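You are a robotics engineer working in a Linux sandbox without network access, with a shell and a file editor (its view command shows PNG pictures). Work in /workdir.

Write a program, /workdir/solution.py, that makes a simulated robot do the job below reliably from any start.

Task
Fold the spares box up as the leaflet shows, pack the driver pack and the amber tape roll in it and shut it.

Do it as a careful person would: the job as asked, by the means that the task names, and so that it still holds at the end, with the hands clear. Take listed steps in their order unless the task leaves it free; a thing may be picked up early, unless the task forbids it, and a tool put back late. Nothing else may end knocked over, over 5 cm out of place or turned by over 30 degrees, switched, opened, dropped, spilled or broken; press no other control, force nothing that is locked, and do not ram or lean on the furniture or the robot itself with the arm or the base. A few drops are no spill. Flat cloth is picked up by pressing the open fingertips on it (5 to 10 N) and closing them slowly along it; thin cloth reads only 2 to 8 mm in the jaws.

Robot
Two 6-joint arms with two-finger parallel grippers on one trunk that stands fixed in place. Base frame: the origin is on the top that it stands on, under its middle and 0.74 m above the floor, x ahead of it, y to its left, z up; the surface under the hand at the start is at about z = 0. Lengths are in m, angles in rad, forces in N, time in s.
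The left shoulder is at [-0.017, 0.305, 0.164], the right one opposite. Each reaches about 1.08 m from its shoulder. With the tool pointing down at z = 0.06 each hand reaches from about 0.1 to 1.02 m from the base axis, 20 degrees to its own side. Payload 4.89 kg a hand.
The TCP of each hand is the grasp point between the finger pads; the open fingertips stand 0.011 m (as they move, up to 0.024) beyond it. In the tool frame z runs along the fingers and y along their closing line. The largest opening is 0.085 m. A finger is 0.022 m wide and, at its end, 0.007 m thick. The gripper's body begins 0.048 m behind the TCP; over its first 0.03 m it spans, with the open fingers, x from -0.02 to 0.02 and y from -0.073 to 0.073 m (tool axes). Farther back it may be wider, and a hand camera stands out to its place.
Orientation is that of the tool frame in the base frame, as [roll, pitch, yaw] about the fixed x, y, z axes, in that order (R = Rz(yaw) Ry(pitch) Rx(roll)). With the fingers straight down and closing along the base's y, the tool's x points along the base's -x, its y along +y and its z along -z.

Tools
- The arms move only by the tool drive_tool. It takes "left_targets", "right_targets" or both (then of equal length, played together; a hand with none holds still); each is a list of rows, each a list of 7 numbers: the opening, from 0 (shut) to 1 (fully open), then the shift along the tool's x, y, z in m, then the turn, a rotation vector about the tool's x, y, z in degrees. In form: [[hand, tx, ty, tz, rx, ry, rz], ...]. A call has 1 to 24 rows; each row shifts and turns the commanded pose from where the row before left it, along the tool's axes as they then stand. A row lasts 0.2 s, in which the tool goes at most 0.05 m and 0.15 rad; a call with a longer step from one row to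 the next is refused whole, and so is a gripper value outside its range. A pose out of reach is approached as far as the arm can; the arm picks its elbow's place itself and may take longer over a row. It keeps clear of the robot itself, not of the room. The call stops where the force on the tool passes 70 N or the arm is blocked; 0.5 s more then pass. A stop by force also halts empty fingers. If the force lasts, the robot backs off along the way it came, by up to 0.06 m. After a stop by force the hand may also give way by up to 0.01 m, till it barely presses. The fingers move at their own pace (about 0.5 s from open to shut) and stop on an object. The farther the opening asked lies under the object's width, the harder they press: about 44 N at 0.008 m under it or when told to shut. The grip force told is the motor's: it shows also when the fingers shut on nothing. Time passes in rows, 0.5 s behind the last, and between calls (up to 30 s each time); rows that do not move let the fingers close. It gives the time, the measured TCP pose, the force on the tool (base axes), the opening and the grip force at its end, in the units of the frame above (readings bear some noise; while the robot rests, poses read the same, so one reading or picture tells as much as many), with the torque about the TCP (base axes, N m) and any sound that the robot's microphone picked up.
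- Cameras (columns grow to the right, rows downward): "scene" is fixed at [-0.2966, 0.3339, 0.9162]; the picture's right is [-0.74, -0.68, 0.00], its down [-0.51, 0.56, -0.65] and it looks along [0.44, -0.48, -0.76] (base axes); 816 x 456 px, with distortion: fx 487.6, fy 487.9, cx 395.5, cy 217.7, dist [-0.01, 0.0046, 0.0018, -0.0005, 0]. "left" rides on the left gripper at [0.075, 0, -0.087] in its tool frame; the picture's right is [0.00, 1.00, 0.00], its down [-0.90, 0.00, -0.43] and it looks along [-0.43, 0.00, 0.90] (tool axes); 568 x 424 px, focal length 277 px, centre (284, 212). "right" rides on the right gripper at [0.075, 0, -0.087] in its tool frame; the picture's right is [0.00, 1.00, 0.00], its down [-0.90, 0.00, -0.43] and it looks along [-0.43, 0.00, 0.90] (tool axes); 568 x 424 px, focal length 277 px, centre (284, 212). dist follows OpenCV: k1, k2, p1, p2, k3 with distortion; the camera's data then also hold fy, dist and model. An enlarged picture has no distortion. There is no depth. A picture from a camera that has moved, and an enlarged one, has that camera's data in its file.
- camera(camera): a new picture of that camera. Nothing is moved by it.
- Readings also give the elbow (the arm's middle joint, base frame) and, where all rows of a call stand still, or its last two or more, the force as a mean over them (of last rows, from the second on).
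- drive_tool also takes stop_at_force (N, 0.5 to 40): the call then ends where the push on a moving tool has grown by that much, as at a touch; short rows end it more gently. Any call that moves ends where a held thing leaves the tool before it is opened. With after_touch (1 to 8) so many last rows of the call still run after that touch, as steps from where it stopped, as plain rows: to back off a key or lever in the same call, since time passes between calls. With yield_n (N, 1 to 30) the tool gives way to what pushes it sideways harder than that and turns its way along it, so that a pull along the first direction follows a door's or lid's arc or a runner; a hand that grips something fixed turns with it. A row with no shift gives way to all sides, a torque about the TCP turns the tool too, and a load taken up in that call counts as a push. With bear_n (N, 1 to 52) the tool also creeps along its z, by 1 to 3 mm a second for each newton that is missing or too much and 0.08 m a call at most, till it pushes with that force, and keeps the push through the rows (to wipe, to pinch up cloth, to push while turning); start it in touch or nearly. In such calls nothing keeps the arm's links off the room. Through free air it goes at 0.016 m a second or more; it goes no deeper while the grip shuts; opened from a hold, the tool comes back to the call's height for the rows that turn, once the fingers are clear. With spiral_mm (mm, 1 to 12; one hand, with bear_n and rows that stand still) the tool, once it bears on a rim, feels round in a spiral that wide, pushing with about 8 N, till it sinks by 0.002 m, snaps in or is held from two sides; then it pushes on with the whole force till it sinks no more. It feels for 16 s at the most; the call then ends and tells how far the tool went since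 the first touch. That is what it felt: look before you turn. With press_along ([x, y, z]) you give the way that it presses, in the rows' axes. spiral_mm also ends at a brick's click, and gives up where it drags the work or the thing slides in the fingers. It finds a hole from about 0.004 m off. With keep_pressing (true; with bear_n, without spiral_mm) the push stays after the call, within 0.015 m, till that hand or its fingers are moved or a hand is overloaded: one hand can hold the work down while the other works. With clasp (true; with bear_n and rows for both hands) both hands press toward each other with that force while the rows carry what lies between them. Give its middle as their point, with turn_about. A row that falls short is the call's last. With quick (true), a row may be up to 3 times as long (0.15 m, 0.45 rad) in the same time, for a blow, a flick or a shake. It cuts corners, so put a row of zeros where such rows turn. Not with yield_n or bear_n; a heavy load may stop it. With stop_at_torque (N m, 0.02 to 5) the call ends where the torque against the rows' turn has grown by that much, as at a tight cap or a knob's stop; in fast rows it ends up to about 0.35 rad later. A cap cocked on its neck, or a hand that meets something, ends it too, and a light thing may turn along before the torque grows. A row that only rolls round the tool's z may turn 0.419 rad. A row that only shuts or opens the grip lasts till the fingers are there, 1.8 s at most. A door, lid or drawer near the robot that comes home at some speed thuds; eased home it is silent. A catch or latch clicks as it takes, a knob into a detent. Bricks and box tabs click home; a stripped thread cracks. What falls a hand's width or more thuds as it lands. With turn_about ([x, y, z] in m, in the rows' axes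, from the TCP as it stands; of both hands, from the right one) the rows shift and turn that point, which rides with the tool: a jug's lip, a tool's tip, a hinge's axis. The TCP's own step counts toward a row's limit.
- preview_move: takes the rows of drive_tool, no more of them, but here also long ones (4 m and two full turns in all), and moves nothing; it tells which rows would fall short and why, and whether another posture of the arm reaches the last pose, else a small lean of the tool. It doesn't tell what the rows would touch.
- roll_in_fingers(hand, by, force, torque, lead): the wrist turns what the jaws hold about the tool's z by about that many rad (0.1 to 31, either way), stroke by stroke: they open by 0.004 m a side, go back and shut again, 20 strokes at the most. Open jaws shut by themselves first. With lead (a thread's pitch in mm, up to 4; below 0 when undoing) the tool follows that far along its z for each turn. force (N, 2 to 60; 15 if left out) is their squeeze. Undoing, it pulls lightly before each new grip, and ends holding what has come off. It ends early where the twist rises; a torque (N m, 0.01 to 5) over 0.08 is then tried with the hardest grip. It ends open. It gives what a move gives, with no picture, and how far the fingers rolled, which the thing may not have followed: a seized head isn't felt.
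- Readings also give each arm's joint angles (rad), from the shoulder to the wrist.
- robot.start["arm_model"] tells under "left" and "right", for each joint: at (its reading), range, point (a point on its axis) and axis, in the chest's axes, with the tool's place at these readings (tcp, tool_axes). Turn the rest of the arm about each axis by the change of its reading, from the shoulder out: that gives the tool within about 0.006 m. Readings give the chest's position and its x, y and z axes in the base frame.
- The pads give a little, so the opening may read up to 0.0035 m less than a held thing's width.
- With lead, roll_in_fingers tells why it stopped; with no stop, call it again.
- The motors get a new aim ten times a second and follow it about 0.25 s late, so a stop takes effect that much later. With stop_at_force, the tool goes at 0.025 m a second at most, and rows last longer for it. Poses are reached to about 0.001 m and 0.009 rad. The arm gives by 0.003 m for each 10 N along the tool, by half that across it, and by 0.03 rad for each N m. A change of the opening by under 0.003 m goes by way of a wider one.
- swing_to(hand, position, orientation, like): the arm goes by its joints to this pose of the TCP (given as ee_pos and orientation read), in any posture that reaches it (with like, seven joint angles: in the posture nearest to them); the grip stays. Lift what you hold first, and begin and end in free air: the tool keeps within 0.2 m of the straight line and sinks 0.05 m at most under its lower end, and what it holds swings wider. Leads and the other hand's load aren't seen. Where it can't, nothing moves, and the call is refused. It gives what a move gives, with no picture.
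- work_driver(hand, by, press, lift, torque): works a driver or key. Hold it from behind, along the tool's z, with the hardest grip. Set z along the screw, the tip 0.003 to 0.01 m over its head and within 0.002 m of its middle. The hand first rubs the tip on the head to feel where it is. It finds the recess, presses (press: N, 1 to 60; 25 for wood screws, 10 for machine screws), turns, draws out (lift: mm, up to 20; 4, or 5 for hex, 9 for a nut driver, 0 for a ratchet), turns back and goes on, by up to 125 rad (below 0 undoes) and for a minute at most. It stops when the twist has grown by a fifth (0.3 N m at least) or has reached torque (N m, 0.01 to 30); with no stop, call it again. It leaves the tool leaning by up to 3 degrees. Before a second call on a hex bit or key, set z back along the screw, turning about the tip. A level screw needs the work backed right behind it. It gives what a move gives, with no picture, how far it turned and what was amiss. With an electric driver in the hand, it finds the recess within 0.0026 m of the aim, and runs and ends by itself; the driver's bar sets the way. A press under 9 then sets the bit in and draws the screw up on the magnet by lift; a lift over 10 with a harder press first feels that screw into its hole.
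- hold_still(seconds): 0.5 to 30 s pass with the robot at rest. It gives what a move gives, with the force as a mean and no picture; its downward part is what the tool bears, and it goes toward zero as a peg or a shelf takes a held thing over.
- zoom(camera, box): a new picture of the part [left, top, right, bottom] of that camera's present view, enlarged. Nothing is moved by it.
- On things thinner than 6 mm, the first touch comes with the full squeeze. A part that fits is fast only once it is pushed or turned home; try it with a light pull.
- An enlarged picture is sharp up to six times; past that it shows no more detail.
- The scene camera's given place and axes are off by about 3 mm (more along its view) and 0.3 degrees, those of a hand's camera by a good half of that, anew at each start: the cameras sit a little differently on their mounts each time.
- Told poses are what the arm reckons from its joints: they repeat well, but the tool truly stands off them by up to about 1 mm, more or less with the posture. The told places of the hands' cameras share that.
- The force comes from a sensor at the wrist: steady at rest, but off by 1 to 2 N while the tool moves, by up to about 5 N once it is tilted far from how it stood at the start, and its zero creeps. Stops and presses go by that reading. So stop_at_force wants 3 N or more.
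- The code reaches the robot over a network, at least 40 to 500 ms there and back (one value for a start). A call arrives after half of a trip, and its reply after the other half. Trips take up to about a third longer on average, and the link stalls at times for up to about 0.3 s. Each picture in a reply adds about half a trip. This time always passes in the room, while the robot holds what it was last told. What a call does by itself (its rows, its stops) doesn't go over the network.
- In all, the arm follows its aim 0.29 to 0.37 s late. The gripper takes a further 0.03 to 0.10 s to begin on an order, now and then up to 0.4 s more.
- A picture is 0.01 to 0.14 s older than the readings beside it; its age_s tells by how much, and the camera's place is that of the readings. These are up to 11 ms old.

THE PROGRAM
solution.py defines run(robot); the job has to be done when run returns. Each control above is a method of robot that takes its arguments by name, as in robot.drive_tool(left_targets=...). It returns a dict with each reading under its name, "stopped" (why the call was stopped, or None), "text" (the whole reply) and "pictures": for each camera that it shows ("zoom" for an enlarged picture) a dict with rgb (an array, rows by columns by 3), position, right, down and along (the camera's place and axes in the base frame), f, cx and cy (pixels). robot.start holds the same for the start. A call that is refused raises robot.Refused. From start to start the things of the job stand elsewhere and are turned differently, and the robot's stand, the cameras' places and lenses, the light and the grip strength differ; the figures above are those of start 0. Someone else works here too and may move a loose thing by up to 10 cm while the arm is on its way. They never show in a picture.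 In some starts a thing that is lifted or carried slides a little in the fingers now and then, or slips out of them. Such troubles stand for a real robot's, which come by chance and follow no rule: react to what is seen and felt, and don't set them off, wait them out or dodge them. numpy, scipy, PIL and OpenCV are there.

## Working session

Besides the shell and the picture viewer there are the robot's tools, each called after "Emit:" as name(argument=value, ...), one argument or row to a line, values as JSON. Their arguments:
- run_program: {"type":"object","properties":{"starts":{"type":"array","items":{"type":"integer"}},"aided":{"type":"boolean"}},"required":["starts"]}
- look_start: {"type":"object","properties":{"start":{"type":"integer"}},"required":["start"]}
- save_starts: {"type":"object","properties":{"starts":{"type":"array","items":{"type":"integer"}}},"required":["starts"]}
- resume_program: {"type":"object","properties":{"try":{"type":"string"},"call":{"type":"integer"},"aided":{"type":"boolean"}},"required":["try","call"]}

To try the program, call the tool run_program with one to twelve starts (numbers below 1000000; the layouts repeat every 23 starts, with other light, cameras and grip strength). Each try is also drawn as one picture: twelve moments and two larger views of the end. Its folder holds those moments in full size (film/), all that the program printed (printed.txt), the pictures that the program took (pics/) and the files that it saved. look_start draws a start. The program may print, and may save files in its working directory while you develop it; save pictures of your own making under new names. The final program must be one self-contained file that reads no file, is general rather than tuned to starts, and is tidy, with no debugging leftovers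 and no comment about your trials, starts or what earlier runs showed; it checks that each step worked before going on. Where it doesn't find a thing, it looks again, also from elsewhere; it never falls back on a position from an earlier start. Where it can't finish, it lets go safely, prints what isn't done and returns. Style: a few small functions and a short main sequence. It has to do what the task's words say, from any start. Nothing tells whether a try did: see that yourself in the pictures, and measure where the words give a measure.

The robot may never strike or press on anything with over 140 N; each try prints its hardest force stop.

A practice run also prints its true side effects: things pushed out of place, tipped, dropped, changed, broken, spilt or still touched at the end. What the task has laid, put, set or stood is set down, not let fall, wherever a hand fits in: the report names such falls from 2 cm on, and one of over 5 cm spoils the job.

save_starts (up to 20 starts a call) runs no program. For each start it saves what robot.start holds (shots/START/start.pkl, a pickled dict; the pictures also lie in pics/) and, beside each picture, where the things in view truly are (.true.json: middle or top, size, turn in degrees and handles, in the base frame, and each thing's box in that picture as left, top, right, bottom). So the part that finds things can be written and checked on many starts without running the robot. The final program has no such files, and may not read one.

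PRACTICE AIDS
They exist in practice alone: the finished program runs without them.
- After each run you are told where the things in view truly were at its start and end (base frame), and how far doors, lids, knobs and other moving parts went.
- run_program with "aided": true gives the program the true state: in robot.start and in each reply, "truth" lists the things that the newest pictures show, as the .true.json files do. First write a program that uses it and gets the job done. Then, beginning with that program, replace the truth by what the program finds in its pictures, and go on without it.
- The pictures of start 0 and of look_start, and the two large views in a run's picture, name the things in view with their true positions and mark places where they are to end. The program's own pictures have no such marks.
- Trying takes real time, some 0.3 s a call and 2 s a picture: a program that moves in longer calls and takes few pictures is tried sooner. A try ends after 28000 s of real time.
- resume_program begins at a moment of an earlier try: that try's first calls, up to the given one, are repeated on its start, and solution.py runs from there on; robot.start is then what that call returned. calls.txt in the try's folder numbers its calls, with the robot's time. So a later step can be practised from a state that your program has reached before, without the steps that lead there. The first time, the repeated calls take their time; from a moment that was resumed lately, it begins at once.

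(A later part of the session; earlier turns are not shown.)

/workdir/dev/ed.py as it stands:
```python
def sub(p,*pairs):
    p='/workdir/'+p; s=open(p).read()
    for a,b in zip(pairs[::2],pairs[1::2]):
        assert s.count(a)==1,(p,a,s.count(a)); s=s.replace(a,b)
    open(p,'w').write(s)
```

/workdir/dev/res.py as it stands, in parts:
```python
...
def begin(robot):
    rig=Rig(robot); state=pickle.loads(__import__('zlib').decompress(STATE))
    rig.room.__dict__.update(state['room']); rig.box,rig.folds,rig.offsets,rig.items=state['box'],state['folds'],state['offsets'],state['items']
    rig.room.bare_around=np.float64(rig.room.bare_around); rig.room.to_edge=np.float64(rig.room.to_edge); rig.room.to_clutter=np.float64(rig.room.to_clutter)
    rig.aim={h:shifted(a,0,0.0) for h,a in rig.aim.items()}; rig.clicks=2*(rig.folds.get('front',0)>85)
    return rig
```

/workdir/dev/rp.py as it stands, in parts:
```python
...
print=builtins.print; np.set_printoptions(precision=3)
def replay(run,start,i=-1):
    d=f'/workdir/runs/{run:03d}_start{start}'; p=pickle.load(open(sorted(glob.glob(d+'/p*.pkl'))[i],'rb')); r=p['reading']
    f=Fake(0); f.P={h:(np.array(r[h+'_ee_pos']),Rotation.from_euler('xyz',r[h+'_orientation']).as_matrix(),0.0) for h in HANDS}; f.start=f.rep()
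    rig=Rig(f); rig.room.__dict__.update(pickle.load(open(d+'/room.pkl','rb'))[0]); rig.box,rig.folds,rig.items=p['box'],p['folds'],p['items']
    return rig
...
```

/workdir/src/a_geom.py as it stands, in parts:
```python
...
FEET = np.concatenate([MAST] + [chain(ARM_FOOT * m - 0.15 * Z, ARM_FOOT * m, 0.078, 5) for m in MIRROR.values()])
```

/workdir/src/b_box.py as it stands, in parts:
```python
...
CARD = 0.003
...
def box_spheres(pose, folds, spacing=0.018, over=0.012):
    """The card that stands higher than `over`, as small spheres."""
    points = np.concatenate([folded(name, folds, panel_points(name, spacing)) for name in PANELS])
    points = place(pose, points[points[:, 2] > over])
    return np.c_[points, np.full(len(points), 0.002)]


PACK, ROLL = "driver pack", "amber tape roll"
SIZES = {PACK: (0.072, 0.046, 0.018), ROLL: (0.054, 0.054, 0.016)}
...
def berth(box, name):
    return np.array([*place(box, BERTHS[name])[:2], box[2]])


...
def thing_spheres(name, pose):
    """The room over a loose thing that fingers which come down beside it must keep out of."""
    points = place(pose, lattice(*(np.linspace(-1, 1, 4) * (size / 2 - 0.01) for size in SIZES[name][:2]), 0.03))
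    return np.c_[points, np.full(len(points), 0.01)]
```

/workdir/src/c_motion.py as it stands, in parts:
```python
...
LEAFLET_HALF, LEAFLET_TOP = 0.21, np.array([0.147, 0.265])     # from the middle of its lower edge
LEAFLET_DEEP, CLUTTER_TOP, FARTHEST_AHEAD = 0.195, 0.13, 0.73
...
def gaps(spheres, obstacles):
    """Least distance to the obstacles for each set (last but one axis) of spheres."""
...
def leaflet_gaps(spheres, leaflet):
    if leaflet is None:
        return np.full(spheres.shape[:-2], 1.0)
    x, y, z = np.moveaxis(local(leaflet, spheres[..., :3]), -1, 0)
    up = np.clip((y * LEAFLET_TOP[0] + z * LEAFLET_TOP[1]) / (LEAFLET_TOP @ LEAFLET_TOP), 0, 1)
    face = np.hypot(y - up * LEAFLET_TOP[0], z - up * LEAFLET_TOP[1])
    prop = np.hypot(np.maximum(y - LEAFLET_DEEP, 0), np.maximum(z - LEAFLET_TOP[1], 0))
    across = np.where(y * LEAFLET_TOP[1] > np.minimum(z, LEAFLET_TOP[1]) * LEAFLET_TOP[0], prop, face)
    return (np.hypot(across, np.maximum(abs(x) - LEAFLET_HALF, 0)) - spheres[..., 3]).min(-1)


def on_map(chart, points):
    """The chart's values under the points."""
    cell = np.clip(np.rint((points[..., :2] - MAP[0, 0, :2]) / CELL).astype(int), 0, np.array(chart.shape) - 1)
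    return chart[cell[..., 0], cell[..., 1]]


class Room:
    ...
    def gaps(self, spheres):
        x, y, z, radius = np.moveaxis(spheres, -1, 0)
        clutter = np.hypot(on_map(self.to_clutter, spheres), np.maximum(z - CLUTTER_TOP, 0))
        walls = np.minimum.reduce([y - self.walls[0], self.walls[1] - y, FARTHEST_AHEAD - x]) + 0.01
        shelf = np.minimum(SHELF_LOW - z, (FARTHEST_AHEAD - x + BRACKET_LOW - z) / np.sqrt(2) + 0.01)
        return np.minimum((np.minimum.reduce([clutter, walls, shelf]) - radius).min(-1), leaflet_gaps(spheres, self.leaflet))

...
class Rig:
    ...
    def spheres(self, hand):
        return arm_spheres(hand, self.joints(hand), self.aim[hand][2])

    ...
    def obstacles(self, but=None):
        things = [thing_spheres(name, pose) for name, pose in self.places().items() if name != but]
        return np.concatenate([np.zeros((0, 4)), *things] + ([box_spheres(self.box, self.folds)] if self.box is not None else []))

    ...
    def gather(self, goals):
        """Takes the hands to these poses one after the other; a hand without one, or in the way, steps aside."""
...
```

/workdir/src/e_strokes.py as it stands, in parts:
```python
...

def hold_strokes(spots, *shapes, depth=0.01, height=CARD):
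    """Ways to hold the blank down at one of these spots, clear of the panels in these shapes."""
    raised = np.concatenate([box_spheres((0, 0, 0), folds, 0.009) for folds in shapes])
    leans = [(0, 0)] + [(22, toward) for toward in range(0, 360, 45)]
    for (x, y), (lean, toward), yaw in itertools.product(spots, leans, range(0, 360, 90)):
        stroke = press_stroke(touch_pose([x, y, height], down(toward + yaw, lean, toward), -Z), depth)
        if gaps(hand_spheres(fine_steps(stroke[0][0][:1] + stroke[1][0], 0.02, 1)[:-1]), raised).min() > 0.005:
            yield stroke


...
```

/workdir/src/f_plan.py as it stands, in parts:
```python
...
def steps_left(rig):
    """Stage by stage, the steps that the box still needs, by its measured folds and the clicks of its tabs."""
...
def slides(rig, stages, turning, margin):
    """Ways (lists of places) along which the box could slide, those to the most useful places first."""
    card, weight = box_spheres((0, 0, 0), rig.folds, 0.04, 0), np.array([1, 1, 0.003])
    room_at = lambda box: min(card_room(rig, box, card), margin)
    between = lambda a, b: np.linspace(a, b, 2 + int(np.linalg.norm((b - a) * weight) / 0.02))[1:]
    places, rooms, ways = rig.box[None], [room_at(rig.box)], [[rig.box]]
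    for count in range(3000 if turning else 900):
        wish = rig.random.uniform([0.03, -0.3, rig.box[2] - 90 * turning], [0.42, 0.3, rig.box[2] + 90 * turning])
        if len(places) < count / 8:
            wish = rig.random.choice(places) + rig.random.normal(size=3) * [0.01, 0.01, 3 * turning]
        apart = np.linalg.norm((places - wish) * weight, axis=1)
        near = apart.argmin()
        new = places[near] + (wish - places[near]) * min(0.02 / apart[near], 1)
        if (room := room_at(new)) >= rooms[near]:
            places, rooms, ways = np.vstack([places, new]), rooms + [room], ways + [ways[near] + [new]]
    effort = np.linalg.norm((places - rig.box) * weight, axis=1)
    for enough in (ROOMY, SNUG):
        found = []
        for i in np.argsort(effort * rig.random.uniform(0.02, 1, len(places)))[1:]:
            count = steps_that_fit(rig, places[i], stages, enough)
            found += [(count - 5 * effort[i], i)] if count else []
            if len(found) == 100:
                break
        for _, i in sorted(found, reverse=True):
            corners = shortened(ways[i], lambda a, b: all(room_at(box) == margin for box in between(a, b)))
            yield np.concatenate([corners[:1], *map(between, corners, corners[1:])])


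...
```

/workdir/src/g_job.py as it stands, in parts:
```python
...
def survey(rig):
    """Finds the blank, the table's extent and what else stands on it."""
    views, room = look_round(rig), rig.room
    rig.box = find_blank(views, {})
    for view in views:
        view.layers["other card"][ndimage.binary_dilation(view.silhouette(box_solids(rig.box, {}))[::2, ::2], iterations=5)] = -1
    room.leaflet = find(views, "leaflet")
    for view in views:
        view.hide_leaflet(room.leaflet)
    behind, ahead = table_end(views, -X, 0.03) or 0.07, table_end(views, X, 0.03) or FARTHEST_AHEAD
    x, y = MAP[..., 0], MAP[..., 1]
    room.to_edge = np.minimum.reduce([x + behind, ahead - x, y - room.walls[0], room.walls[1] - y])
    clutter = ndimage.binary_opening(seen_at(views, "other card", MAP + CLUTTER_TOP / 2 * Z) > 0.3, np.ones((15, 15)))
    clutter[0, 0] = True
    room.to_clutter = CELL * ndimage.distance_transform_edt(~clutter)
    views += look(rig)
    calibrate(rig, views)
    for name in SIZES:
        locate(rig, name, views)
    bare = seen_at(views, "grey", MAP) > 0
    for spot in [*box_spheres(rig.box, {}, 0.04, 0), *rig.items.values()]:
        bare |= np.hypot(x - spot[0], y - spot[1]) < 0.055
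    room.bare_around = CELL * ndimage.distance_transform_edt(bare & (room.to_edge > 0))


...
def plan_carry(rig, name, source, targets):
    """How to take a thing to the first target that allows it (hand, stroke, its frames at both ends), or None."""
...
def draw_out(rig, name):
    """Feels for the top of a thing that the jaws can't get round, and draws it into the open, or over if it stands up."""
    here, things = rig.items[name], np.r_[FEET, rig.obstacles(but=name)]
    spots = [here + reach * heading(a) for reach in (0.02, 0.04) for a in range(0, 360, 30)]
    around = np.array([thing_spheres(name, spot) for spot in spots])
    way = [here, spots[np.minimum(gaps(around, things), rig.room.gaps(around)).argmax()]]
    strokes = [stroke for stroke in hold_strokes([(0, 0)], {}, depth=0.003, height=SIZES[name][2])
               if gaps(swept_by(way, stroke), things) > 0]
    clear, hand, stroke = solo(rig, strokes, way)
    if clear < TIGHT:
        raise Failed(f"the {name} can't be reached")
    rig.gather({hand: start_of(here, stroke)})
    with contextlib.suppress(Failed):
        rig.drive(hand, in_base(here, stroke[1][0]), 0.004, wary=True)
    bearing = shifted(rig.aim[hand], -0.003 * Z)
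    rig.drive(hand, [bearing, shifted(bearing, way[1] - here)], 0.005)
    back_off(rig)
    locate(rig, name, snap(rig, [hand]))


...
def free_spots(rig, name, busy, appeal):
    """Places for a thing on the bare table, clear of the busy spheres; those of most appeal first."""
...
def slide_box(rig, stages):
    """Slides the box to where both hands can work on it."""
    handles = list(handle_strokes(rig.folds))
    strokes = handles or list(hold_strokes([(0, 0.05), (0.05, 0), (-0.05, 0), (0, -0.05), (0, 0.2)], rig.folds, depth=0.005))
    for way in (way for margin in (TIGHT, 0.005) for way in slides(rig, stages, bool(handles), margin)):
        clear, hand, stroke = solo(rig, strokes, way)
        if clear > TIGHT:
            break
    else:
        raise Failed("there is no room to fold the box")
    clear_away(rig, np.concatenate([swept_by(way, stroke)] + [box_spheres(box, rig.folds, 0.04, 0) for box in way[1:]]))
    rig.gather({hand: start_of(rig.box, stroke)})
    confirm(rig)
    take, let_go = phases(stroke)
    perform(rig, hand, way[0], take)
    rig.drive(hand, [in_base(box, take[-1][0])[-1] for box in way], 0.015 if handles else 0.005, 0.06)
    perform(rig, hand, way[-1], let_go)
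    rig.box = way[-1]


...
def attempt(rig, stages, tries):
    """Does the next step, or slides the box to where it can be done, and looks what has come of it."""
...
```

```bash
cd /workdir && cat src/d_vision.py; cat dev/spy.py dev/res.py dev/s
```

```text
# ---------------------------------------------------------------- pictures

CAMERA_PLACE = np.array([0.075, 0, -0.087])
CAMERA_AXES = np.array([[0, 1, 0], [-0.903, 0, -0.43], [-0.43, 0, 0.903]])


def behind_fingers(u, v, gap):
    """Whether a hand's own fingers may cover the ray with these slopes to the right and down."""
    return v > np.where(abs(u) < 4 * gap - 0.06, 0.4, 0.05 + 0.7 * np.maximum(abs(u) - 0.1 - 5 * gap, 0))


def screened(eye, points, spheres):
    """Which points the spheres hide from the eye."""
    rays, centres = points - eye, spheres[:, :3] - eye
    length = np.linalg.norm(rays, axis=-1, keepdims=True)
    ahead = rays / length @ centres.T
    nearest = np.clip(ahead, 0, length)
    return ((centres ** 2).sum(1) - 2 * nearest * ahead + nearest ** 2 < spheres[:, 3] ** 2).any(-1)


def sort_colours(rgb):
    """Layers that tell for each pixel, from -1 to 1, whether it is card, pack, roll or grey; and how light it is."""
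    red, green, blue = np.moveaxis(np.log(cv2.GaussianBlur(rgb.astype(np.float32), (0, 0), 0.7) + 4), -1, 0)
    redness, yellowness = red - green, green - blue
    pale = (abs(redness - 0.03) < 0.11) & (abs(yellowness - 0.06) < 0.14) & (green > 4.4) & (rgb.max(2) < 250)
    redness -= np.median(np.r_[redness[pale], 0.04])
    yellowness -= np.median(np.r_[yellowness[pale], 0.1])
    layers = {"card": np.minimum(redness + yellowness - 0.22, 3 * redness - 0.15) / 0.1,
              PACK: np.minimum.reduce([-redness - 0.18, 0.12 - 0.1 * redness - abs(yellowness + 0.05), green - 3.2]) / 0.08,
              ROLL: (redness - 0.2) / 0.18,
              "grey": (0.12 - abs(redness) - abs(yellowness)) / 0.04,
              "cut edge": cv2.GaussianBlur(cv2.morphologyEx(green, cv2.MORPH_BLACKHAT, np.ones((9, 9))), (0, 0), 1)}
    layers[PACK] = cv2.morphologyEx(layers[PACK], cv2.MORPH_CLOSE, np.ones((7, 7)))
    return {**{name: np.clip(layer, -1, 1) for name, layer in layers.items()}, "light": green}


class View:
    """A hand camera's picture. Its layers are 0 wherever the robot may be in the way."""

    def __init__(self, picture, offset, robot_spheres, gap):
        self.axes = np.array([picture[axis] for axis in ("right", "down", "along")])
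        self.position, self.offset = np.array(picture["position"]), offset
        self.focal, self.centre = picture["f"], np.array([picture["cx"], picture["cy"]]) - 0.5
        self.layers = sort_colours(picture["rgb"])
        rows, columns = np.indices(picture["rgb"].shape[:2])
        slopes = np.dstack([(np.dstack([columns, rows]) - self.centre) / self.focal, np.ones_like(rows)])
        self.rays = slopes @ self.axes
        covered = screened(self.position, self.position + self.rays[2::4, 2::4], robot_spheres + [0, 0, 0, 0.008])
        self.hide(behind_fingers(slopes[..., 0], slopes[..., 1], gap) | (cv2.resize(np.uint8(covered), rows.shape[::-1]) > 0))
        self.hide(ndimage.binary_dilation(self.layers[PACK] > 0.5, iterations=3), ["card"])
        self.layers["other card"] = self.layers["card"].copy()

    def hide(self, where, names=None):
        for name in names or self.layers:
            self.layers[name][where] = 0
        self.fine = np.int8(100 * cv2.resize(self.layers["card"], None, fx=2, fy=2))

    def hide_leaflet(self, leaflet):
        if leaflet is not None:
            corners = [[x, *yz] for x in (-0.215, 0.215) for yz in ((0, 0), LEAFLET_TOP, (LEAFLET_DEEP, 0))]
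            points = place(leaflet, np.concatenate([np.linspace(a, b, 30) for a, b in itertools.combinations(corners, 2)]))
            ahead = points[(points - self.position) @ self.axes[2] > 0.03]
            self.hide(self.silhouette([ahead] if len(ahead) else [])[::2, ::2] > 0)

    def project(self, points):
        seen = (points - self.position) @ self.axes.T - self.offset
        return self.centre + self.focal * seen[..., :2] / np.maximum(seen[..., 2:], 0.01)

    def sample(self, name, points):
        pixels = np.float32(self.project(points))
        return cv2.remap(self.layers[name], pixels.reshape(len(pixels), -1, 2), None, cv2.INTER_NEAREST).reshape(pixels.shape[:-1])

    def silhouette(self, solids):
        """Convex solids drawn at twice the picture's size."""
        mask = np.zeros(2 * np.array(self.rays.shape[:2]), np.uint8)
        for corners in solids:
            cv2.fillConvexPoly(mask, cv2.convexHull(np.int32(32 * self.project(corners) + 8)), 1, shift=4)
        return mask

    def match(self, solids):
        """How many pixels of card the solids cover, less the others."""
        return cv2.sumElems(self.fine * self.silhouette(solids).view(np.int8))[0] / 400

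    def rim(self, solids):
        """The card layer's known values along the solids' outline, positive where they agree with it."""
        inside = self.silhouette(solids)[::2, ::2]
        band = lambda width: cv2.morphologyEx(inside, cv2.MORPH_GRADIENT, np.ones((width, width))) > 0
        values = (self.layers["card"] * (2.0 * inside - 1))[band(11) & ~band(5)]
        return values[values != 0]


def snap(rig, hands=HANDS):
    """Views from these hands' cameras, once the arms have settled."""
    rig.wait(0.5)
    views = [View(rig.robot.camera(camera=hand)["pictures"][hand], rig.offsets[hand],
                  np.r_[FEET, rig.spheres(hand)[:23], rig.spheres(other(hand))], rig.opening(hand)) for hand in hands]
    for view in views:
        view.hide_leaflet(rig.room.leaflet)
    return views


# ---------------------------------------------------------------- finding things

def climb(score, best, moves, sizes):
    """Takes the moves, forward or back and in ever smaller sizes, as long as the score rises."""
    value = score(best)
    for size in sizes:
        before = None
        while before != value:
            before = value
            for move in np.r_[moves, -np.asarray(moves)] * size:
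                while (trial := score(best + move)) > value:
                    best, value = best + move, trial
    return best, value


def seen_at(views, layer, points):
    """A layer's mean at each point over the views that show it; 0 where none does."""
    seen = np.array([view.sample(layer, points) for view in views])
    return seen.sum(0) / np.maximum((seen != 0).sum(0), 1)


def search(views, layer, points, weights, yaws):
    """For each sixth of the yaws, the place on the table at which the weighted points meet most of a layer."""
    levels, cells = np.round(points[:, 2], 2), MAP[::2, ::2]
    charts = {z: np.pad(np.float32(seen_at(views, layer, MAP + z * Z)), 90) for z in set(levels)}
    found = []
    for yaw in yaws:
        shifts = 90 + np.rint(place((0, 0, yaw), points) / CELL).astype(int)
        total = sum(float(weight) * charts[z][i:i + MAP.shape[0]:2, j:j + MAP.shape[1]:2]
                    for (i, j, _), z, weight in zip(shifts, levels, weights))
        found.append((total.max(), *cells.reshape(-1, 3)[total.argmax(), :2], yaw))
    return [np.array(max(found[i:i + len(found) // 6])[1:]) for i in range(0, len(found), len(found) // 6)]


def balanced(depth):
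    """Weights for the contrast between the points inside a shape (depth over 0) and those outside."""
    inside, outside = np.clip(depth, 0, 1), np.clip(-depth, 0, 1)
    return inside / inside.sum() - outside / outside.sum()


def patterns():
    """thing -> (layer, points, weights, yaws to try, contrast that it must reach)."""
    drawings = [(x, up, 0) for x in (-0.15, -0.05, 0.05, 0.15) for up in (0.142, 0.227)] + [(-0.1, 0.05, 0), (0.1, 0.05, 0)]
    sheet = lattice(np.linspace(-0.2, 0.2, 25), np.linspace(0.005, 0.29, 20))
    drawn = 0.042 - cdist(sheet * [1, 1.7, 0], np.multiply(drawings, [1, 1.7, 0])).min(1)
    pack = lattice(np.linspace(-0.052, 0.052, 27), np.linspace(-0.04, 0.04, 21), 0.009)
    ring = np.array([radius * heading(a) + 0.013 * Z for radius in np.arange(0.008, 0.039, 0.002) for a in range(0, 360, 15)])
    return {"leaflet": ("other card", sheet @ turn(X, -61), balanced(drawn / 0.01), range(0, 360, 4), 0.5),
            PACK: (PACK, pack, balanced((np.divide(SIZES[PACK], 2) - abs(pack))[:, :2].min(1) / 0.012), range(0, 180, 15), 0.7),
            ROLL: (ROLL, ring, balanced(1 - abs(np.hypot(*ring.T[:2]) - 0.0215) / 0.006), range(0, 30, 5), 0.5)}


PATTERNS = patterns()
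PLACE_MOVES = np.diag([0.001, 0.001, 0.4])


def find(views, thing, near=None):
    """Where the leaflet, the pack or the roll is, anywhere or near a place; None if it isn't seen."""
    layer, points, weights, yaws, enough = PATTERNS[thing]

    def contrast(pose):
        seen = seen_at(views, layer, place(pose, points))
        return weights @ np.where(seen == 0, np.mean(np.r_[seen[seen != 0], 0]), seen)

    guesses = search(views, layer, points, weights, yaws) if near is None else [near]
    pose, value = max((climb(contrast, guess, PLACE_MOVES * [1, 1, 2], (8, 4, 2, 1)) for guess in guesses), key=lambda fit: fit[1])
    return pose if value > enough else None


def find_blank(views, folds):
    """Where the box lies, if it has this shape."""
    grid = lattice(np.arange(-0.17, 0.18, 0.02), np.arange(-0.23, 0.37, 0.02))
    apart = cdist(grid[:, :2], box_spheres((0, 0, 0), folds, 0.008, 0)[:, :2]).min(1)
    guesses = search(views, "card", grid[apart < 0.04], np.where(apart < 0.007, 1.0, -1.0)[apart < 0.04], range(0, 360, 4))
    return max((fit_box(views, guess, folds)[1] for guess in guesses), key=lambda box: agreement(views, box, folds))


CREASES = list(PANELS)[1:]
SLABS = {name: np.r_[panel[3] - CARD / 2 * Z, panel[3] + CARD / 2 * Z] for name, panel in PANELS.items()}
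EAR_TOPS = {name: np.linspace(*PANELS[name][3][1:3], 14)[3:] for name in PANELS if "ear" in name}


def box_solids(box, folds):
    return [place(box, folded(name, folds, slab)) for name, slab in SLABS.items()]


def box_score(views, box, folds):
    solids = box_solids(box, folds)
    score = sum(view.match(solids) for view in views)
    if min(folds.get("side-", 0), folds.get("side+", 0)) > 60 > folds.get("back", 0):
        tops = place(box, np.concatenate([folded(name, folds, top) for name, top in EAR_TOPS.items()]))
        score += 40 * sum(view.sample("cut edge", tops).sum() for view in views)
    return score


def fit_box(views, box, folds, free=(), sizes=(8, 4, 2, 1, 0.5)):
    """Improves the box's place and the angles of the free creases: (score, place, folds)."""
    start = np.r_[box, [folds.get(name, 0) for name in free]]
    unit = dict(zip(free, 1.5 * np.eye(len(start))[3:]))
    shift = lambda length, yaw: np.r_[length * heading(box[2] + yaw), np.zeros(len(free))]
    moves = [np.r_[move, np.zeros(len(free))] for move in PLACE_MOVES] + list(unit.values())
    # Pairs of changes that leave much of the outline where it is.
    moves += [unit[name] - unit[PANELS[name][0]] for name in free if PANELS[name][0] in free and PANELS[name][1][0] == 0]
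    moves += [unit[name] + shift(0.004, 90) for name in free if name in ("back", "lid")] + [moves[2] + shift(0.0008, 0)]
    split = lambda state: (state[:3], {**folds, **dict(zip(free, state[3:]))})
    most = [80 if name == "flap" else 102 for name in free]

    def score(state):
        impossible = state[3:] - np.clip(state[3:], -4, most)
        return box_score(views, *split(state)) - 1.5 * abs(state - start)[3:].sum() - 500 * abs(impossible).sum()

    state, value = climb(score, start, np.array(moves), sizes)
    return value, *split(state)


def measure_box(views, box, shapes):
    """The box's place and folds, given about where it is and the shapes it may have, the likeliest first."""
    angles = {name: [shape.get(name, 0) for shape in shapes] for name in CREASES}
    fits = []
    for folds in shapes:
        fixed = list(LOCKED) if folds.get("inner") == LOCKED["inner"] else []
        fixed += ["back", "wing-", "wing+", "flap"] if folds.get("lid", 0) > 75 else []
        unsure = [name for name in CREASES if np.ptp(angles[name]) > 1 and name not in fixed]
        # Ears and the inner wall stand inside the outline; they are measured only where they are in doubt.
        free = [name for name in CREASES if "ear" not in name and name not in fixed
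                and (name in unsure or angles[name][0] > 3 and name not in ("rim", "inner"))]
        _, at, _ = fit_box(views, box, folds, sizes=(16, 8, 4, 2, 1))
        for name in unsure:
            folds = max(({**folds, name: a} for a in (folds.get(name, 0), *np.arange(min(angles[name]), max(angles[name]) + 4, 8))),
                        key=lambda trial: box_score(views, at, trial) - 1.5 * abs(trial[name] - folds.get(name, 0)))
        fits.append(fit_box(views, at, folds, free, (4, 2, 1, 0.5)))
    return max(fits, key=lambda fit: fit[0] + 60 * (fit is fits[0]))[1:]


def agreement(views, box, folds):
    """The share of the box's outline that the pictures bear out."""
    values = np.concatenate([view.rim(box_solids(box, folds)) for view in views])
    return (values > 0).sum() / (len(values) + 20)


def calibrate(rig, views):
    """Finds how far each camera sits off its told place, from views of the flat blank from all sides."""
    def score(state):
        rig.offsets["left"][:], rig.offsets["right"][:] = state[3:6], state[6:]
        return box_score(views, state[:3], {}) - 2e7 * (state[3:] ** 2).sum()

    state, _ = climb(score, np.r_[rig.box, np.zeros(6)], np.diag([0.001, 0.001, 0.4] + [0.001] * 6), (1, 0.5, 0.25))
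    score(state)
    rig.box = state[:3]


def table_end(views, way, nearest):
    """How far along a base axis the table reaches before something darker and grey begins, or None."""
    out, along = np.arange(nearest, 1.1, CELL), np.arange(-0.9, 0.9, CELL)
    points = out[:, None, None] * way + along[:, None] * np.cross(Z, way)
    votes = 0
    for view in views:
        light = np.where(view.sample("grey", points) > 0, view.sample("light", points), np.nan)
        votes = votes + (((light[:-12] - light[3:-9] > 0.12) & (light[12:] > 0)).sum(1) > 30)
    found = np.flatnonzero(votes >= 2)
    return out[found[0] + 2] if len(found) else None

# ---- spying wrappers: log estimates against the truth (if aided) and keep the pictures
import traceback
TAG=['survey']
def fmt(a,b,m=360):
    d=turn(Z,-b[2])[:2,:2]@(a-b)[:2]*1000
    return '%.1f,%.1f,%.1f'%(*d,(a[2]-b[2]+m/2)%m-m/2)
def spy(robot):
    d,c=robot.drive_tool,robot.camera
    def drive_tool(**k):
        r=d(**k)
        if (r['stopped'] and 'left the tool' not in r['stopped']) or 'heard' in r['text'] or 'out of reach' in r['text']:
            h=list(k)[0][:-8]; print('    !',f"t={r['t']:.0f}",h, (r['stopped'] or '')[:70], *[l[:90] for l in r['text'].split('\n') if 'heard' in l or 'out of reach' in l], np.array(r[h+'_ee_pos']) if r['stopped'] else '')
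        return r
    def camera(camera):
        rep=note(c(camera=camera)); rig=RIGS[-1]; out=dict(rep['pictures'][camera])
        out['rgb']=cv2.imencode('.png',out['rgb'])[1]; out['cam']=camera; out['tag']=TAG[0]
        out['reading']={k:v for k,v in rig.reading.items() if k not in ('pictures','text','truth')}; out['truth']={k:dict(v) for k,v in TRUTH.items()}; out['folds']=dict(rig.folds); out['box']=rig.box
        out['offsets']={h:o.copy() for h,o in rig.offsets.items()}; out['leaflet']=rig.room.leaflet; out['items']=dict(rig.items)
        pickle.dump(out,open(f'p{NSHOT[0]:03d}.pkl','wb')); NSHOT[0]+=1
        return rep
    robot.drive_tool=drive_tool; robot.camera=camera
def wrapped(name,before=None,after=None):
    f=globals()[name]
    def g(*a,**k):
        if before: before(*a,**k)
        try: r=f(*a,**k)
        except Failed as e:
            if not getattr(e,'told',0): print('  FAILED in',name,':',str(e)[:60]); e.told=1
            raise
        if after: after(r,*a,**k)
        return r
    globals()[name]=g
def after_look(views,rig,*s):
    out=f"   <t={rig.reading['t']:.0f} p{NSHOT[0]-1} {rig.box[0]:.3f},{rig.box[1]:.3f},{rig.box[2]:.0f} n={len(views)} a={agreement(views,rig.box,rig.folds):.2f}>"
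    T=true_folds()
    if 'spares box' in TRUTH: out+=' e='+fmt(rig.box,true_box())
    else: T=rig.folds
    out+=' '+' '.join(f"{SHORT[k]}={v:.0f}/{rig.folds.get(k,0):.0f}" for k,v in T.items() if abs(v-LASTF.get(k,0))>2.5 or abs(v-rig.folds.get(k,0))>(25 if 'ear' in k else 8))
    LASTF.update({k:v for k,v in T.items() if abs(v-LASTF.get(k,0))>2.5}); print(out)
def after_locate(_,rig,name,views):
    t=TRUTH.get(name); print(f'   <{name[-4:]} p{NSHOT[0]-1}>',np.round(rig.items[name],3), fmt(rig.items[name],np.array([*t['centre'][:2],t['yaw']]),180) if t else '')
def after_survey(_,rig):
    L=true_leaflet(); r=rig.room; print('leaflet',r.leaflet,fmt(r.leaflet,L) if L is not None and r.leaflet is not None else L,'walls',np.array(r.walls),'x',MAP[r.to_edge>0][:,0].min().round(3),MAP[r.to_edge>0][:,0].max().round(3),'clutter',(r.to_clutter==0).sum(),'off',*(1000*o for o in rig.offsets.values()))
    pickle.dump((r.__dict__,rig.box,rig.items,rig.offsets),open('room.pkl','wb'))
def tag(t): TAG[0]=t; print('#',t)
_init=Rig.__init__
def init(s,robot): spy(robot); _init(s,robot); RIGS.append(s); note(robot.start)
Rig.__init__=init
wrapped('look',None,after_look); wrapped('locate',None,after_locate); wrapped('survey',None,after_survey)
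wrapped('fold',lambda rig,step:tag(step)); wrapped('slide_box',lambda *a:tag('slide'),lambda _,rig,s:print('   <goal>',rig.box.round(3)))
wrapped('carry',lambda rig,name,t:tag('carry '+name),lambda ok,*a: ok or print('  lost')); wrapped('confirm')
_run=run
def run(robot):
    try: _run(robot)
    except Exception: print(traceback.format_exc()[-900:])
    print('end t',RIGS[-1].reading['t'],'cpu',round(time.process_time()))
def after_plan(r,rig,name,source,targets):
    if r and TAG[0].startswith('carry'): print('   <plan>',r[0],np.round(r[2],3),np.round(r[3],3),'lean',round(np.degrees(np.arccos(-r[1][0][0][0][1][2,2]))))
wrapped('plan_carry',None,after_plan)
_travel=Rig.travel
def travel(rig,hand,goal,load=None):
    ok=_travel(rig,hand,goal,load)
    if load and not (ok and rig.opening(hand)>0.03): print('  carried',ok,round(rig.opening(hand),4))
    return ok
Rig.travel=travel

# ---- resume helper: state from an earlier run's files
VERB=[0]
_drive=Rig.drive; _perform=perform; INSIDE=[0]
def perform(*a):
    INSIDE[0]=1
    try: _perform(*a)
    finally: INSIDE[0]=0
def drive(rig,hand,poses,*a,**k):
    if not (VERB[0] and INSIDE[0]): return _drive(rig,hand,poses,*a,**k)
    for i in range(0,len(poses),SPLIT):
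        _drive(rig,hand,poses[i:i+SPLIT],*a,**k); show(rig,hand[0]+str(VERB[0]),[hand]); peek(rig,hand,save=f'v{VERB[0]:02d}'); VERB[0]+=1
Rig.drive=drive
SPLIT=99
def begin(robot):
    rig=Rig(robot); state=pickle.loads(__import__('zlib').decompress(STATE))
    rig.room.__dict__.update(state['room']); rig.box,rig.folds,rig.offsets,rig.items=state['box'],state['folds'],state['offsets'],state['items']
    rig.room.bare_around=np.float64(rig.room.bare_around); rig.room.to_edge=np.float64(rig.room.to_edge); rig.room.to_clutter=np.float64(rig.room.to_clutter)
    rig.aim={h:shifted(a,0,0.0) for h,a in rig.aim.items()}; rig.clicks=2*(rig.folds.get('front',0)>85)
    return rig
#!/usr/bin/env python3
"""compact summary of the newest run (or run number)"""
import sys,glob,re,os
D=glob.glob('/workdir/runs/*'); n=int(sys.argv[1]) if sys.argv[1:] else max(int(os.path.basename(d).split('_')[0]) for d in D)
for d in sorted(glob.glob(f'/workdir/runs/{n:03d}_*'),key=lambda d:int(d.split('start')[1])):
    k=int(d.split('start')[1]); out=f'[{k}={k%23}]'; worst=0
    for l in open(d+'/log.txt'):
        l=l.strip()
        if l.startswith('# '): out+=' '+l[2:].replace('front ear','FE').replace('back ear','BE').replace('carry amber tape ','').replace('carry driver ','').replace('side','S').replace('wing','W')
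        elif l.startswith('<t='):
            m=re.search(r'n=(\d+) a=([\d.]+)>(?: e=(\S+))?(.*)',l)
            if int(m[1])>2 or float(m[2])<0.94: out+=f'(n{m[1]} a{m[2]})'
            if m[3]: worst=max(worst,*[abs(float(x)) for x in m[3].split(',')[:2]])
            R={'S':(80,93),'FE':(78,92),'BE':(80,95),'W':(87,99),'FL':(64,92),'BK':(5,92)}
            for nm,a,b in re.findall(r'(\S+)=(-?\d+)/(-?\d+)',m[4]):
                lo,hi=R.get(nm.rstrip('+-'),(0,0)); a=int(a)
                if not(lo<=a<=hi) and not (nm[1]=='E' and -14<a<2) and not (nm,round(a/10)) in (('FR',3),('FR',9),('RIM',5),('RIM',9),('RIM',10),('IN',0),('IN',8),('IN',9),('LID',9),('LID',0)) and a!=0: out+=f'<{nm}={a}/{b}>'
        elif l.startswith('!'): out+=' cc' if 'click, click' in l else ' {'+re.sub(r'stopped in row \d+ \(\w+ hand\): |the force on the tool | hand out of reach.*can','',l[2:])[:70]+'}'
        elif l.startswith('leaflet'): out+=' '+re.sub(r'\s+',' ',l.split('] ',1)[1] if l[8]=='[' else l).split(' off')[0]
        elif l.startswith(('<','Looking')): pass
        else: out+=' ['+l[:150]+']'
    print(out,f'err {worst}')
```

```bash
cd /workdir/dev && cat > /tmp/e1.py <<'EOF'
from ed import sub
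sub('src/c_motion.py','''    return (np.hypot(across, np.maximum(abs(x) - LEAFLET_HALF, 0)) - spheres[..., 3]).min(-1)
''','''    outside = np.hypot(across, np.maximum(abs(x) - LEAFLET_HALF, 0))
    inside = np.minimum.reduce([face, LEAFLET_DEEP - y, LEAFLET_HALF - abs(x)])
    return (np.where(outside > 0, outside, -inside) - spheres[..., 3]).min(-1)
''',
'''        clutter = np.hypot(on_map(self.to_clutter, spheres), np.maximum(z - CLUTTER_TOP, 0))
''','''        beside = on_map(self.to_clutter, spheres)
        clutter = np.where(z > CLUTTER_TOP, np.hypot(np.maximum(beside, 0), z - CLUTTER_TOP), beside)
''')
sub('src/g_job.py','''CELL * ndimage.distance_transform_edt(~clutter)''','''CELL * (ndimage.distance_transform_edt(~clutter) - ndimage.distance_transform_edt(clutter))''',
'''rig.folds, depth=0.005))''','''rig.folds, depth=0.009))''',
'''depth=0.003, height=SIZES[name][2])''','''depth=0.003, height=SIZES[name][2], leans=(22, 45))''')
sub('src/f_plan.py','''box_spheres((0, 0, 0), rig.folds, 0.04, 0), np''','''box_spheres((0, 0, 0), rig.folds, 0.02, 0), np''')
sub('src/e_strokes.py','''depth=0.01, height=CARD):''','''depth=0.01, height=CARD, leans=(22,)):''',
'''    leans = [(0, 0)] + [(22, toward) for toward in range(0, 360, 45)]
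    for (x, y), (lean, toward), yaw in itertools.product(spots, leans, range(0, 360, 90)):''','''    slants = [(0, 0), *itertools.product(leans, range(0, 360, 45))]
    for (x, y), (lean, toward), yaw in itertools.product(spots, slants, range(0, 360, 90)):''')
EOF
PYTHONPATH=. python3 /tmp/e1.py; cat fake.py | head -60; cat real.py; tail -20 ../runs/114_start85/log.txt
```

```text
import sys,json,glob,pickle,time,traceback,multiprocessing as mp
exec(open('/workdir/dev/lay.py').read().split("if __name__")[0])
np.set_printoptions(precision=2,suppress=True,linewidth=200)
class Fake:
    class Refused(Exception): pass
    def __init__(s,k):
        d=pickle.load(open(f'/workdir/shots/{k}/start.pkl','rb')); s.t=0; s.calls=0
        s.P={h:(np.array(d[h+'_ee_pos']),Rotation.from_euler('xyz',d[h+'_orientation']).as_matrix(),0.085) for h in HANDS}; s.start=s.rep()
    def rep(s):
        r={'stopped':None,'text':'click','t':s.t}
        for h,(p,R,g) in s.P.items():
            q=joints_for(h,p,R)
            r.update({h+'_ee_pos':p,h+'_orientation':Rotation.from_matrix(R).as_euler('xyz'),h+'_opening':g,h+'_contact_force':[0,0,20],h+'_joint angles':np.insert(q,2,0)})
        return r
    def drive_tool(s,**k):
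        for h in HANDS:
            for row in k.get(h+'_targets',[]):
                p,R,g=s.P[h]; s.P[h]=(p+R@row[1:4],R@Rotation.from_rotvec(np.radians(row[4:])).as_matrix(),row[0]*0.085); s.t+=0.2
        s.t+=0.7; s.calls+=1; return s.rep()
    def hold_still(s,seconds): s.t+=seconds; return s.rep()
def make(k):
    l=layout(k); rig=Rig(Fake(k)); rig.box=l['box']; rig.room.leaflet=l['leaflet']; y=l['box'][1]
    if k in (1,6):
        rig.room.walls=(-1.5,{1:0.535,6:0.78}[k]); rig.room.to_edge={1:0.29,6:0.39}[k]-MAP[...,0]; rig.room.leaflet=np.array({1:(-0.17,-0.25,95),6:(-0.04,0,85)}[k],float)
    else:
        w={12:-0.58,14:-0.58}.get(k,max(y-0.72,-0.92)); rig.room.walls=(w,1.5); rig.room.to_edge=np.minimum(MAP[...,0]+0.1,w+1.42-MAP[...,1])
        rig.room.to_clutter=np.hypot(np.maximum(0.54-MAP[...,0],0),np.maximum(MAP[...,1]-(w+0.3),0))
    for h in HANDS: rig.drive(h,[shifted(rig.aim[h],(0.42-rig.aim[h][0][2])*Z,0.0)])
    return rig,l
def snap(rig,h=0): return []
def look(rig,*s):
    watch(rig, box_spheres(rig.box, rig.folds, 0.1, 0)[:, :3],0); rig.box=rig.box+rig.random.normal(size=3)*[0.0015,0.0015,0.4]; return []
def find(*a): return None
def confirm(rig): pass
def locate(*a): pass
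OUT=[]
import builtins
def print(*a): pass
def logged(name,f):
    g=globals()[name]
    def h(rig,*a):
        try: r=g(rig,*a); OUT.append(f(rig,*a)); return r
        except Failed as e: OUT.append(f' [{name} {a[0] if name!="slide_box" else a[0][0]}: {e}]'); raise
    globals()[name]=h
logged('fold',lambda *a:'.'); logged('slide_box',lambda rig,s:' (%.2f,%.2f,%.0f)'%tuple(rig.box)); logged('carry',lambda rig,n,t:' '+n[-4:]+'>%.2f,%.2f'%tuple(rig.items[n][:2]))
Rig.opening=lambda s,h: s.reading[h+'_opening'] or 0.05*(sys._getframe(1).f_code.co_name!='perform')
def sim(k):
    rig,l=make(k); OUT[:]=['%d: (%.2f,%.2f,%.0f)'%(k,*rig.box)]; t=time.time(); rig.room.bare_around=np.minimum(0.7-MAP[...,0],rig.room.to_edge); rig.random=np.random.default_rng(SEED)
    rig.items={n:l[s] for n,s in ((PACK,'pack'),(ROLL,'roll')) if l[s] is not None}
    try:
        look(rig); rig.packed=set(SIZES)-set(rig.items); tries=collections.Counter()
        while st:=steps_left(rig): attempt(rig,st,tries)
    except Exception as e:
        OUT.append(f' FAIL {e!r} {[f.name for f in traceback.extract_tb(e.__traceback__)][1:]}')
    builtins.print(''.join(OUT),'cpu',round(time.time()-t),'t',round(rig.robot.t),flush=True)
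import os; SEED=int(os.environ.get('SEED',0))
if __name__=='__main__':
    with mp.Pool(2) as p: p.map(sim,[int(a) for a in sys.argv[1:]] or range(23),1)
"""kinematic whole-job test from surveyed rooms; MOVE=1 displaces the items at random"""
from rp import *
import rp
def rooms():
    R={}
    for f in sorted(glob.glob('/workdir/runs/*/room.pkl')):
        n,k=f.split('/')[-2].split('_start')
        if int(n)>=82: R[int(k)]=int(n)
    return R
def one(a):
    k,seed=a; n=rooms()[k]; rig=replay(n,k,11); _,rig.box,rig.items,_=pickle.load(open(f'/workdir/runs/{n:03d}_start{k}/room.pkl','rb')); rig.folds={}
    rig.random=np.random.default_rng(seed); x,y=MAP[...,0],MAP[...,1]; bare=rig.room.bare_around>0
    for spot in [*box_spheres(rig.box, {}, 0.04, 0), *rig.items.values()]: bare |= np.hypot(x - spot[0], y - spot[1]) < 0.055
    rig.room.bare_around = CELL * ndimage.distance_transform_edt(bare & (rig.room.to_edge > 0))
    OUT[:]=['%d/%d:'%a]; t=time.time(); tries=collections.Counter(); G=np.random.default_rng(seed+100*k); when=G.integers(0,14) if MOVE else -1
    try:
        while st:=steps_left(rig):
            if when==sum(tries.values()) and rig.items:
                nm=list(rig.items)[G.integers(len(rig.items))]
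                for _ in range(99):
                    p=rig.items[nm]+G.uniform(.05,.1)*heading(G.uniform(0,360))+[0,0,G.uniform(-30,30)]; b=np.array([[*p[:2],0,0.043]])
                    if on_map(rig.room.bare_around,p)>0.045 and min(gaps(b,np.r_[FEET,rig.obstacles(nm),box_spheres(rig.box,rig.folds,.02,0)]),rig.room.gaps(b))>0.01: rig.items[nm]=p; OUT.append(' M%s%.2f,%.2f'%(nm[-4],*p[:2])); break
            attempt(rig,st,tries)
    except Exception as e: OUT.append(f' FAIL {e!r} {[f.name for f in traceback.extract_tb(e.__traceback__)][1:]}'); pickle.dump(rig,open(f'/workdir/tmp/rig{k}_{seed}.pkl','wb'))
    s=''.join(k for k,_ in itertools.groupby(OUT))
    builtins.print(s[:600] if '[' in s else OUT[0]+'ok s%d c%d'%(s.count('('),s.count('>')),'cpu',round(time.time()-t),end='\n' if '[' in s else '; ',flush=True)
rp.print=lambda *a:0
MOVE=int(os.environ.get('MOVE',0))
if __name__=='__main__':
    ks=[int(a) for a in sys.argv[2:]] or sorted(rooms())
    with mp.Pool(2) as p: p.map(one,[(k,s) for s in eval(sys.argv[1]) for k in ks],1)
   <plan> left [  0.02   0.2  110.6 ] [  0.291   0.223 147.689] lean 15
   <plan> left [  0.5    0.48 110.6 ] [  0.291   0.223 147.689] lean 0
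   <plan> left [  0.06   0.24 110.6 ] [  0.291   0.223 147.689] lean 15
   <plan> left [  0.22   0.38 110.6 ] [  0.291   0.223 147.689] lean 30
   <plan> right [  0.32  -0.26 110.6 ] [  0.291   0.223 147.689] lean 0
   <plan> right [  0.12  -0.12 110.6 ] [  0.291   0.223 147.689] lean 0
   <plan> right [  0.18  -0.22 110.6 ] [  0.291   0.223 147.689] lean 15
   <plan> right [  0.08  -0.18 110.6 ] [  0.291   0.223 147.689] lean 15
   <plan> right [  0.32  -0.32 110.6 ] [  0.291   0.223 147.689] lean 0
   <plan> left [  0.26  -0.28 110.6 ] [  0.291   0.223 147.689] lean 0
   <plan> right [  0.22   0.46 110.6 ] [  0.291   0.223 147.689] lean 30
   <plan> right [  0.32  -0.38 110.6 ] [  0.291   0.223 147.689] lean 15
   <plan> right [  0.06  -0.12 110.6 ] [  0.291   0.223 147.689] lean 0
   <plan> right [  0.36  -0.42 110.6 ] [  0.291   0.223 147.689] lean 0
# carry driver pack
  FAILED in carry : the driver pack can't be reached
Looking again, as the driver pack can't be reached.
   <t=1033 p91 0.322,0.213,148 n=2 a=1.00> e=-0.4,-0.7,-0.3 
Stopped, as 'driver pack' didn't work out. Not done: driver pack, amber tape roll, shut.
end t 1032.8 cpu 109
```

```bash
cd /workdir/dev && cat > reach.py <<'EOF'
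from rp import *
import rp
rp.print=lambda *a:0
RUN,ST=int(sys.argv[1]),int(sys.argv[2]); IDX=int(sys.argv[3])
def one(a):
    x,y,yaw=a; rig=replay(RUN,ST,IDX); nm=PACK
    p=np.array([x,y,yaw]); s=thing_spheres(nm,p)*[1,1,0.3,1]
    if min(gaps(s,np.r_[FEET,rig.obstacles(nm),box_spheres(rig.box,rig.folds,.02,0)]),rig.room.gaps(s))<-0.002 or on_map(rig.room.to_edge,p)<0.03: return ' '
    rig.items[nm]=p; rig.gather({})
    for n in range(5):
        if plan_carry(rig,nm,rig.items[nm],[berth(rig.box,nm)]): return '.1234'[n]
        spots = free_spots(rig, nm, FEET, lambda ball: -np.linalg.norm(ball[0, :2] - rig.box[:2]))[:12]
        if plan_carry(rig,nm,rig.items[nm],spots): return ':abcd'[n]
        log=[]; d=rig.drive
        def drive(hand,path,*a,**k):
            if a and a[0]==0.005: log.append(path[1][0]-path[0][0])
            return d(hand,path,*a,**k)
        rig.drive=drive
        try: draw_out(rig,nm)
        except Failed as e: return 'X' if 'reached' in str(e) else 'W'
        rig.drive=d; rig.items[nm]=rig.items[nm]+log[0]
    return '?'
if __name__=='__main__':
    xs=eval(sys.argv[4]); ys=eval(sys.argv[5]); G=np.random.default_rng(0)
    with mp.Pool(2) as p:
        for x in xs: builtins.print('%5.2f'%x,''.join(p.map(one,[(x,y,float(sys.argv[6]) if sys.argv[6:] else G.uniform(0,180)) for y in ys],1)),flush=True)
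EOF
export OMP_NUM_THREADS=1; time python3 reach.py 114 85 -1 "[0.103]" "[0.309]" 112;  time timeout 550 python3 reach.py 114 85 -1 "np.arange(0.25,-0.06,-0.03)" "np.arange(0.6,-0.61,-0.04)"
```

```text
 0.10 1
 0.25 .......         :........:.....
 0.22 ...:::..:       :......:.::::.:
 0.19 .:.:1.:...     :.......1a1.:::.
 0.16 :.11  11:..    :.....1:::  aa:.
 0.13 ..a    1....   .:....1:3    b.:
 0.10 ::      :.....XX1...::2X     ::
 0.07 .:     X:.:...1 .:..11:     X1a
 0.04 .:     X1....:   :....:      :a
 0.01 :1      :....:    ...::     4.:
-0.02 :.1   X1:....    :...:.b    4:.
-0.05                                
real	0m3.128s
user	0m2.873s
sys	0m0.137s

real	1m18.003s
user	2m21.494s
sys	0m0.972s
```

```bash
cd /workdir/dev && sed -i 's/leans=(22, 45))/leans=(22, 45, 60))/' ../src/g_job.py && export OMP_NUM_THREADS=1; time timeout 550 python3 reach.py 114 85 -1 "np.arange(0.25,-0.06,-0.03)" "np.arange(0.6,-0.61,-0.04)"; ./at 114 85 "carry driver pack" 2
```

```text
 0.25 .......         :........:.....
 0.22 ...:::..:       :......:.::::.:
 0.19 .:.:1.:...     :.......1a1.:::.
 0.16 :.11  11:..    :.....1:::  aa:.
 0.13 ..a    1....   .:....1:3    b.:
 0.10 ::      :.....XX1...::24     ::
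 0.07 .:     X:.:...1 .:..11:     X1a
 0.04 .:     X1....:   :....:      :a
 0.01 :1      :....:    ...::     4.:
-0.02 :.1   X1:....    :...:.a    4:.
-0.05                                
390 937.5 s camera carry driver pack [  0.322   0.214 147.689] {'front': 90, 'rim': 90, 'inner': 89, 'back': 6, 'lid': 0, 'flap': 68, 'wing-': 92, 'side-': 90, 'front ear-': 90, 'back ear-': 90, 'wing+': 96, 'side+': 90, 'front ear+': 90, 'back ear+': 90}
real	1m21.832s
user	2m26.071s
sys	0m1.017s
```

```bash
cd /workdir/dev && sed -i 's/leans=(22, 45, 60))/leans=(22, 45))/' ../src/g_job.py && cat > t3.py <<'EOF'

def _run(robot):
    rig=begin(robot); tries=collections.Counter()
    while stages := steps_left(rig): attempt(rig, stages, tries)
EOF
./b spy state res t3
```

```text
(no output)
```

Emit:
resume_program(
  try="114_start85",
  call=390,
  aided=true,
)

```text
start 85: the program ran to its end; ended at 1151 s after 87 calls; force stops 2, the hardest at 70 N; side effects: none; picture: runs/116_start85/film.png
truly, at the start (base frame, m): spares box middle [0.175, -0.055, 0.002], turned -178.0 degrees; driver pack middle [0.136, 0.26, 0.009], turned 115.0 degrees; amber tape roll middle [0.246, 0.208, 0.008], turned 70.0 degrees; box leaflet middle [0.527, -0.122, 0.133], turned -91.0 degrees; spares box left side middle [0.287, -0.052, 0.002], turned to 0.0 degrees (shut 90.0, open 0.0); spares box left back ear middle [0.289, -0.159, 0.002], turned to 0.0 degrees (shut 90.0, open 0.0)
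truly, at the end (base frame, m): spares box middle [0.324, 0.217, 0.002], turned 147.0 degrees; spares box wall top middle [0.366, 0.283, 0.052], turned to 92.7 degrees (shut 90.0, open 0.0); spares box lid middle [0.32, 0.211, 0.053], turned to 92.1 degrees (shut 90.0, open 0.0); spares box lid flap middle [0.362, 0.276, 0.032], turned to 87.5 degrees (shut 90.0, open 0.0); spares box right lid wing middle [0.254, 0.257, 0.033], turned to 95.5 degrees (shut 90.0, open 0.0); spares box inner wall middle [0.364, 0.28, 0.027], turned to 86.5 degrees (shut 90.0, open 0.0); spares box front wall middle [0.368, 0.286, 0.027], turned to 89.5 degrees (shut 90.0, open 0.0); spares box right side middle [0.251, 0.263, 0.027], turned to 89.7 degrees (shut 90.0, open 0.0); spares box left lid wing middle [0.391, 0.169, 0.033], turned to 89.9 degrees (shut 90.0, open 0.0); spares box left side middle [0.397, 0.17, 0.027], turned to 89.7 degrees (shut 90.0, open 0.0); spares box back wall middle [0.28, 0.147, 0.027], turned to 87.5 degrees (shut 90.0, open 0.0); box leaflet middle [0.527, -0.122, 0.133], turned -91.0 degrees
truly, parts that move: spares box left side turns from 90 (shut) to 0 (open) degrees: 0 at the start, 0 to 142.7 on the way, 89.7 at the end; spares box left back ear turns from 90 (shut) to 0 (open) degrees: 0 at the start, -18.4 to 151.9 on the way, 89.9 at the end; spares box back wall turns from 90 (shut) to 0 (open) degrees: -0 at the start, -0.4 to 90.5 on the way, 87.5 at the end; spares box lid turns from 90 (shut) to 0 (open) degrees: 0 at the start, -2.7 to 92.1 on the way, 92.1 at the end; spares box left lid wing turns from 90 (shut) to 0 (open) degrees: 0 at the start, 0 to 159.3 on the way, 89.9 at the end; spares box right side turns from 90 (shut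) to 0 (open) degrees: 0 at the start, 0 to 142.6 on the way, 89.7 at the end; spares box lid flap turns from 90 (shut) to 0 (open) degrees: 0 at the start, 0 to 130.8 on the way, 87.5 at the end; spares box front wall turns from 90 (shut) to 0 (open) degrees: -0 at the start, -0.1 to 90.5 on the way, 89.5 at the end
```

```bash
cd /workdir && grep -v "<plan>" runs/116_start85/log.txt | cut -c1-200; grep '!' runs/114_start85/log.txt | cut -c1-200
```

```text
# carry driver pack
    ! t=959 left stopped in row 23 (left hand): the force on the tool changed by as muc [0.1079 0.2965 0.043 ]
   <pack p2> [  0.12    0.276 -65.2  ] 1.2,-2.6,3.8
  lost
   <t=989 p4 0.322,0.214,148 n=2 a=1.00> e=-0.4,-1.0,-0.3 S-=90/90 S+=90/90 FE-=90/90 FE+=90/90 BE-=90/90 BE+=89/90 FR=90/90 RIM=93/90 IN=86/89 BK=8/6 LID=-3/0 W-=90/92 W+=96/96 FL=70/68
# carry driver pack
   <pack p5> [  0.121   0.273 110.6  ] -2.0,-2.4,-0.4
   <pack p6> [  0.287   0.23  149.4  ] 4.3,-3.2,1.4
   <t=1031 p8 0.322,0.213,147 n=2 a=1.00> e=-0.8,-1.0,-0.5 
# carry amber tape roll
   <roll p9> [0.34  0.421 4.   ] 2.0,-2.0,-86.0
   <roll p10> [ 0.355  0.196 13.   ] 3.1,0.8,-44.0
   <t=1066 p12 0.322,0.214,148 n=2 a=1.00> e=-0.4,-1.0,-0.3 
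# shut
    ! t=1104 left stopped in row 3 (left hand): the force on the tool passed its limit a [0.374  0.2962 0.0744]
   <t=1150 p16 0.325,0.217,147 n=2 a=1.00> e=-1.2,-0.8,0.3 BK=88/88 LID=92/92 FL=88/78
end t 1149.8 cpu 14
    ! t=688 left  heard: click, click 
    ! t=779 left stopped in row 7 (left hand): the force on the tool passed its limit a [0.0936 0.1137 0.0253]
```

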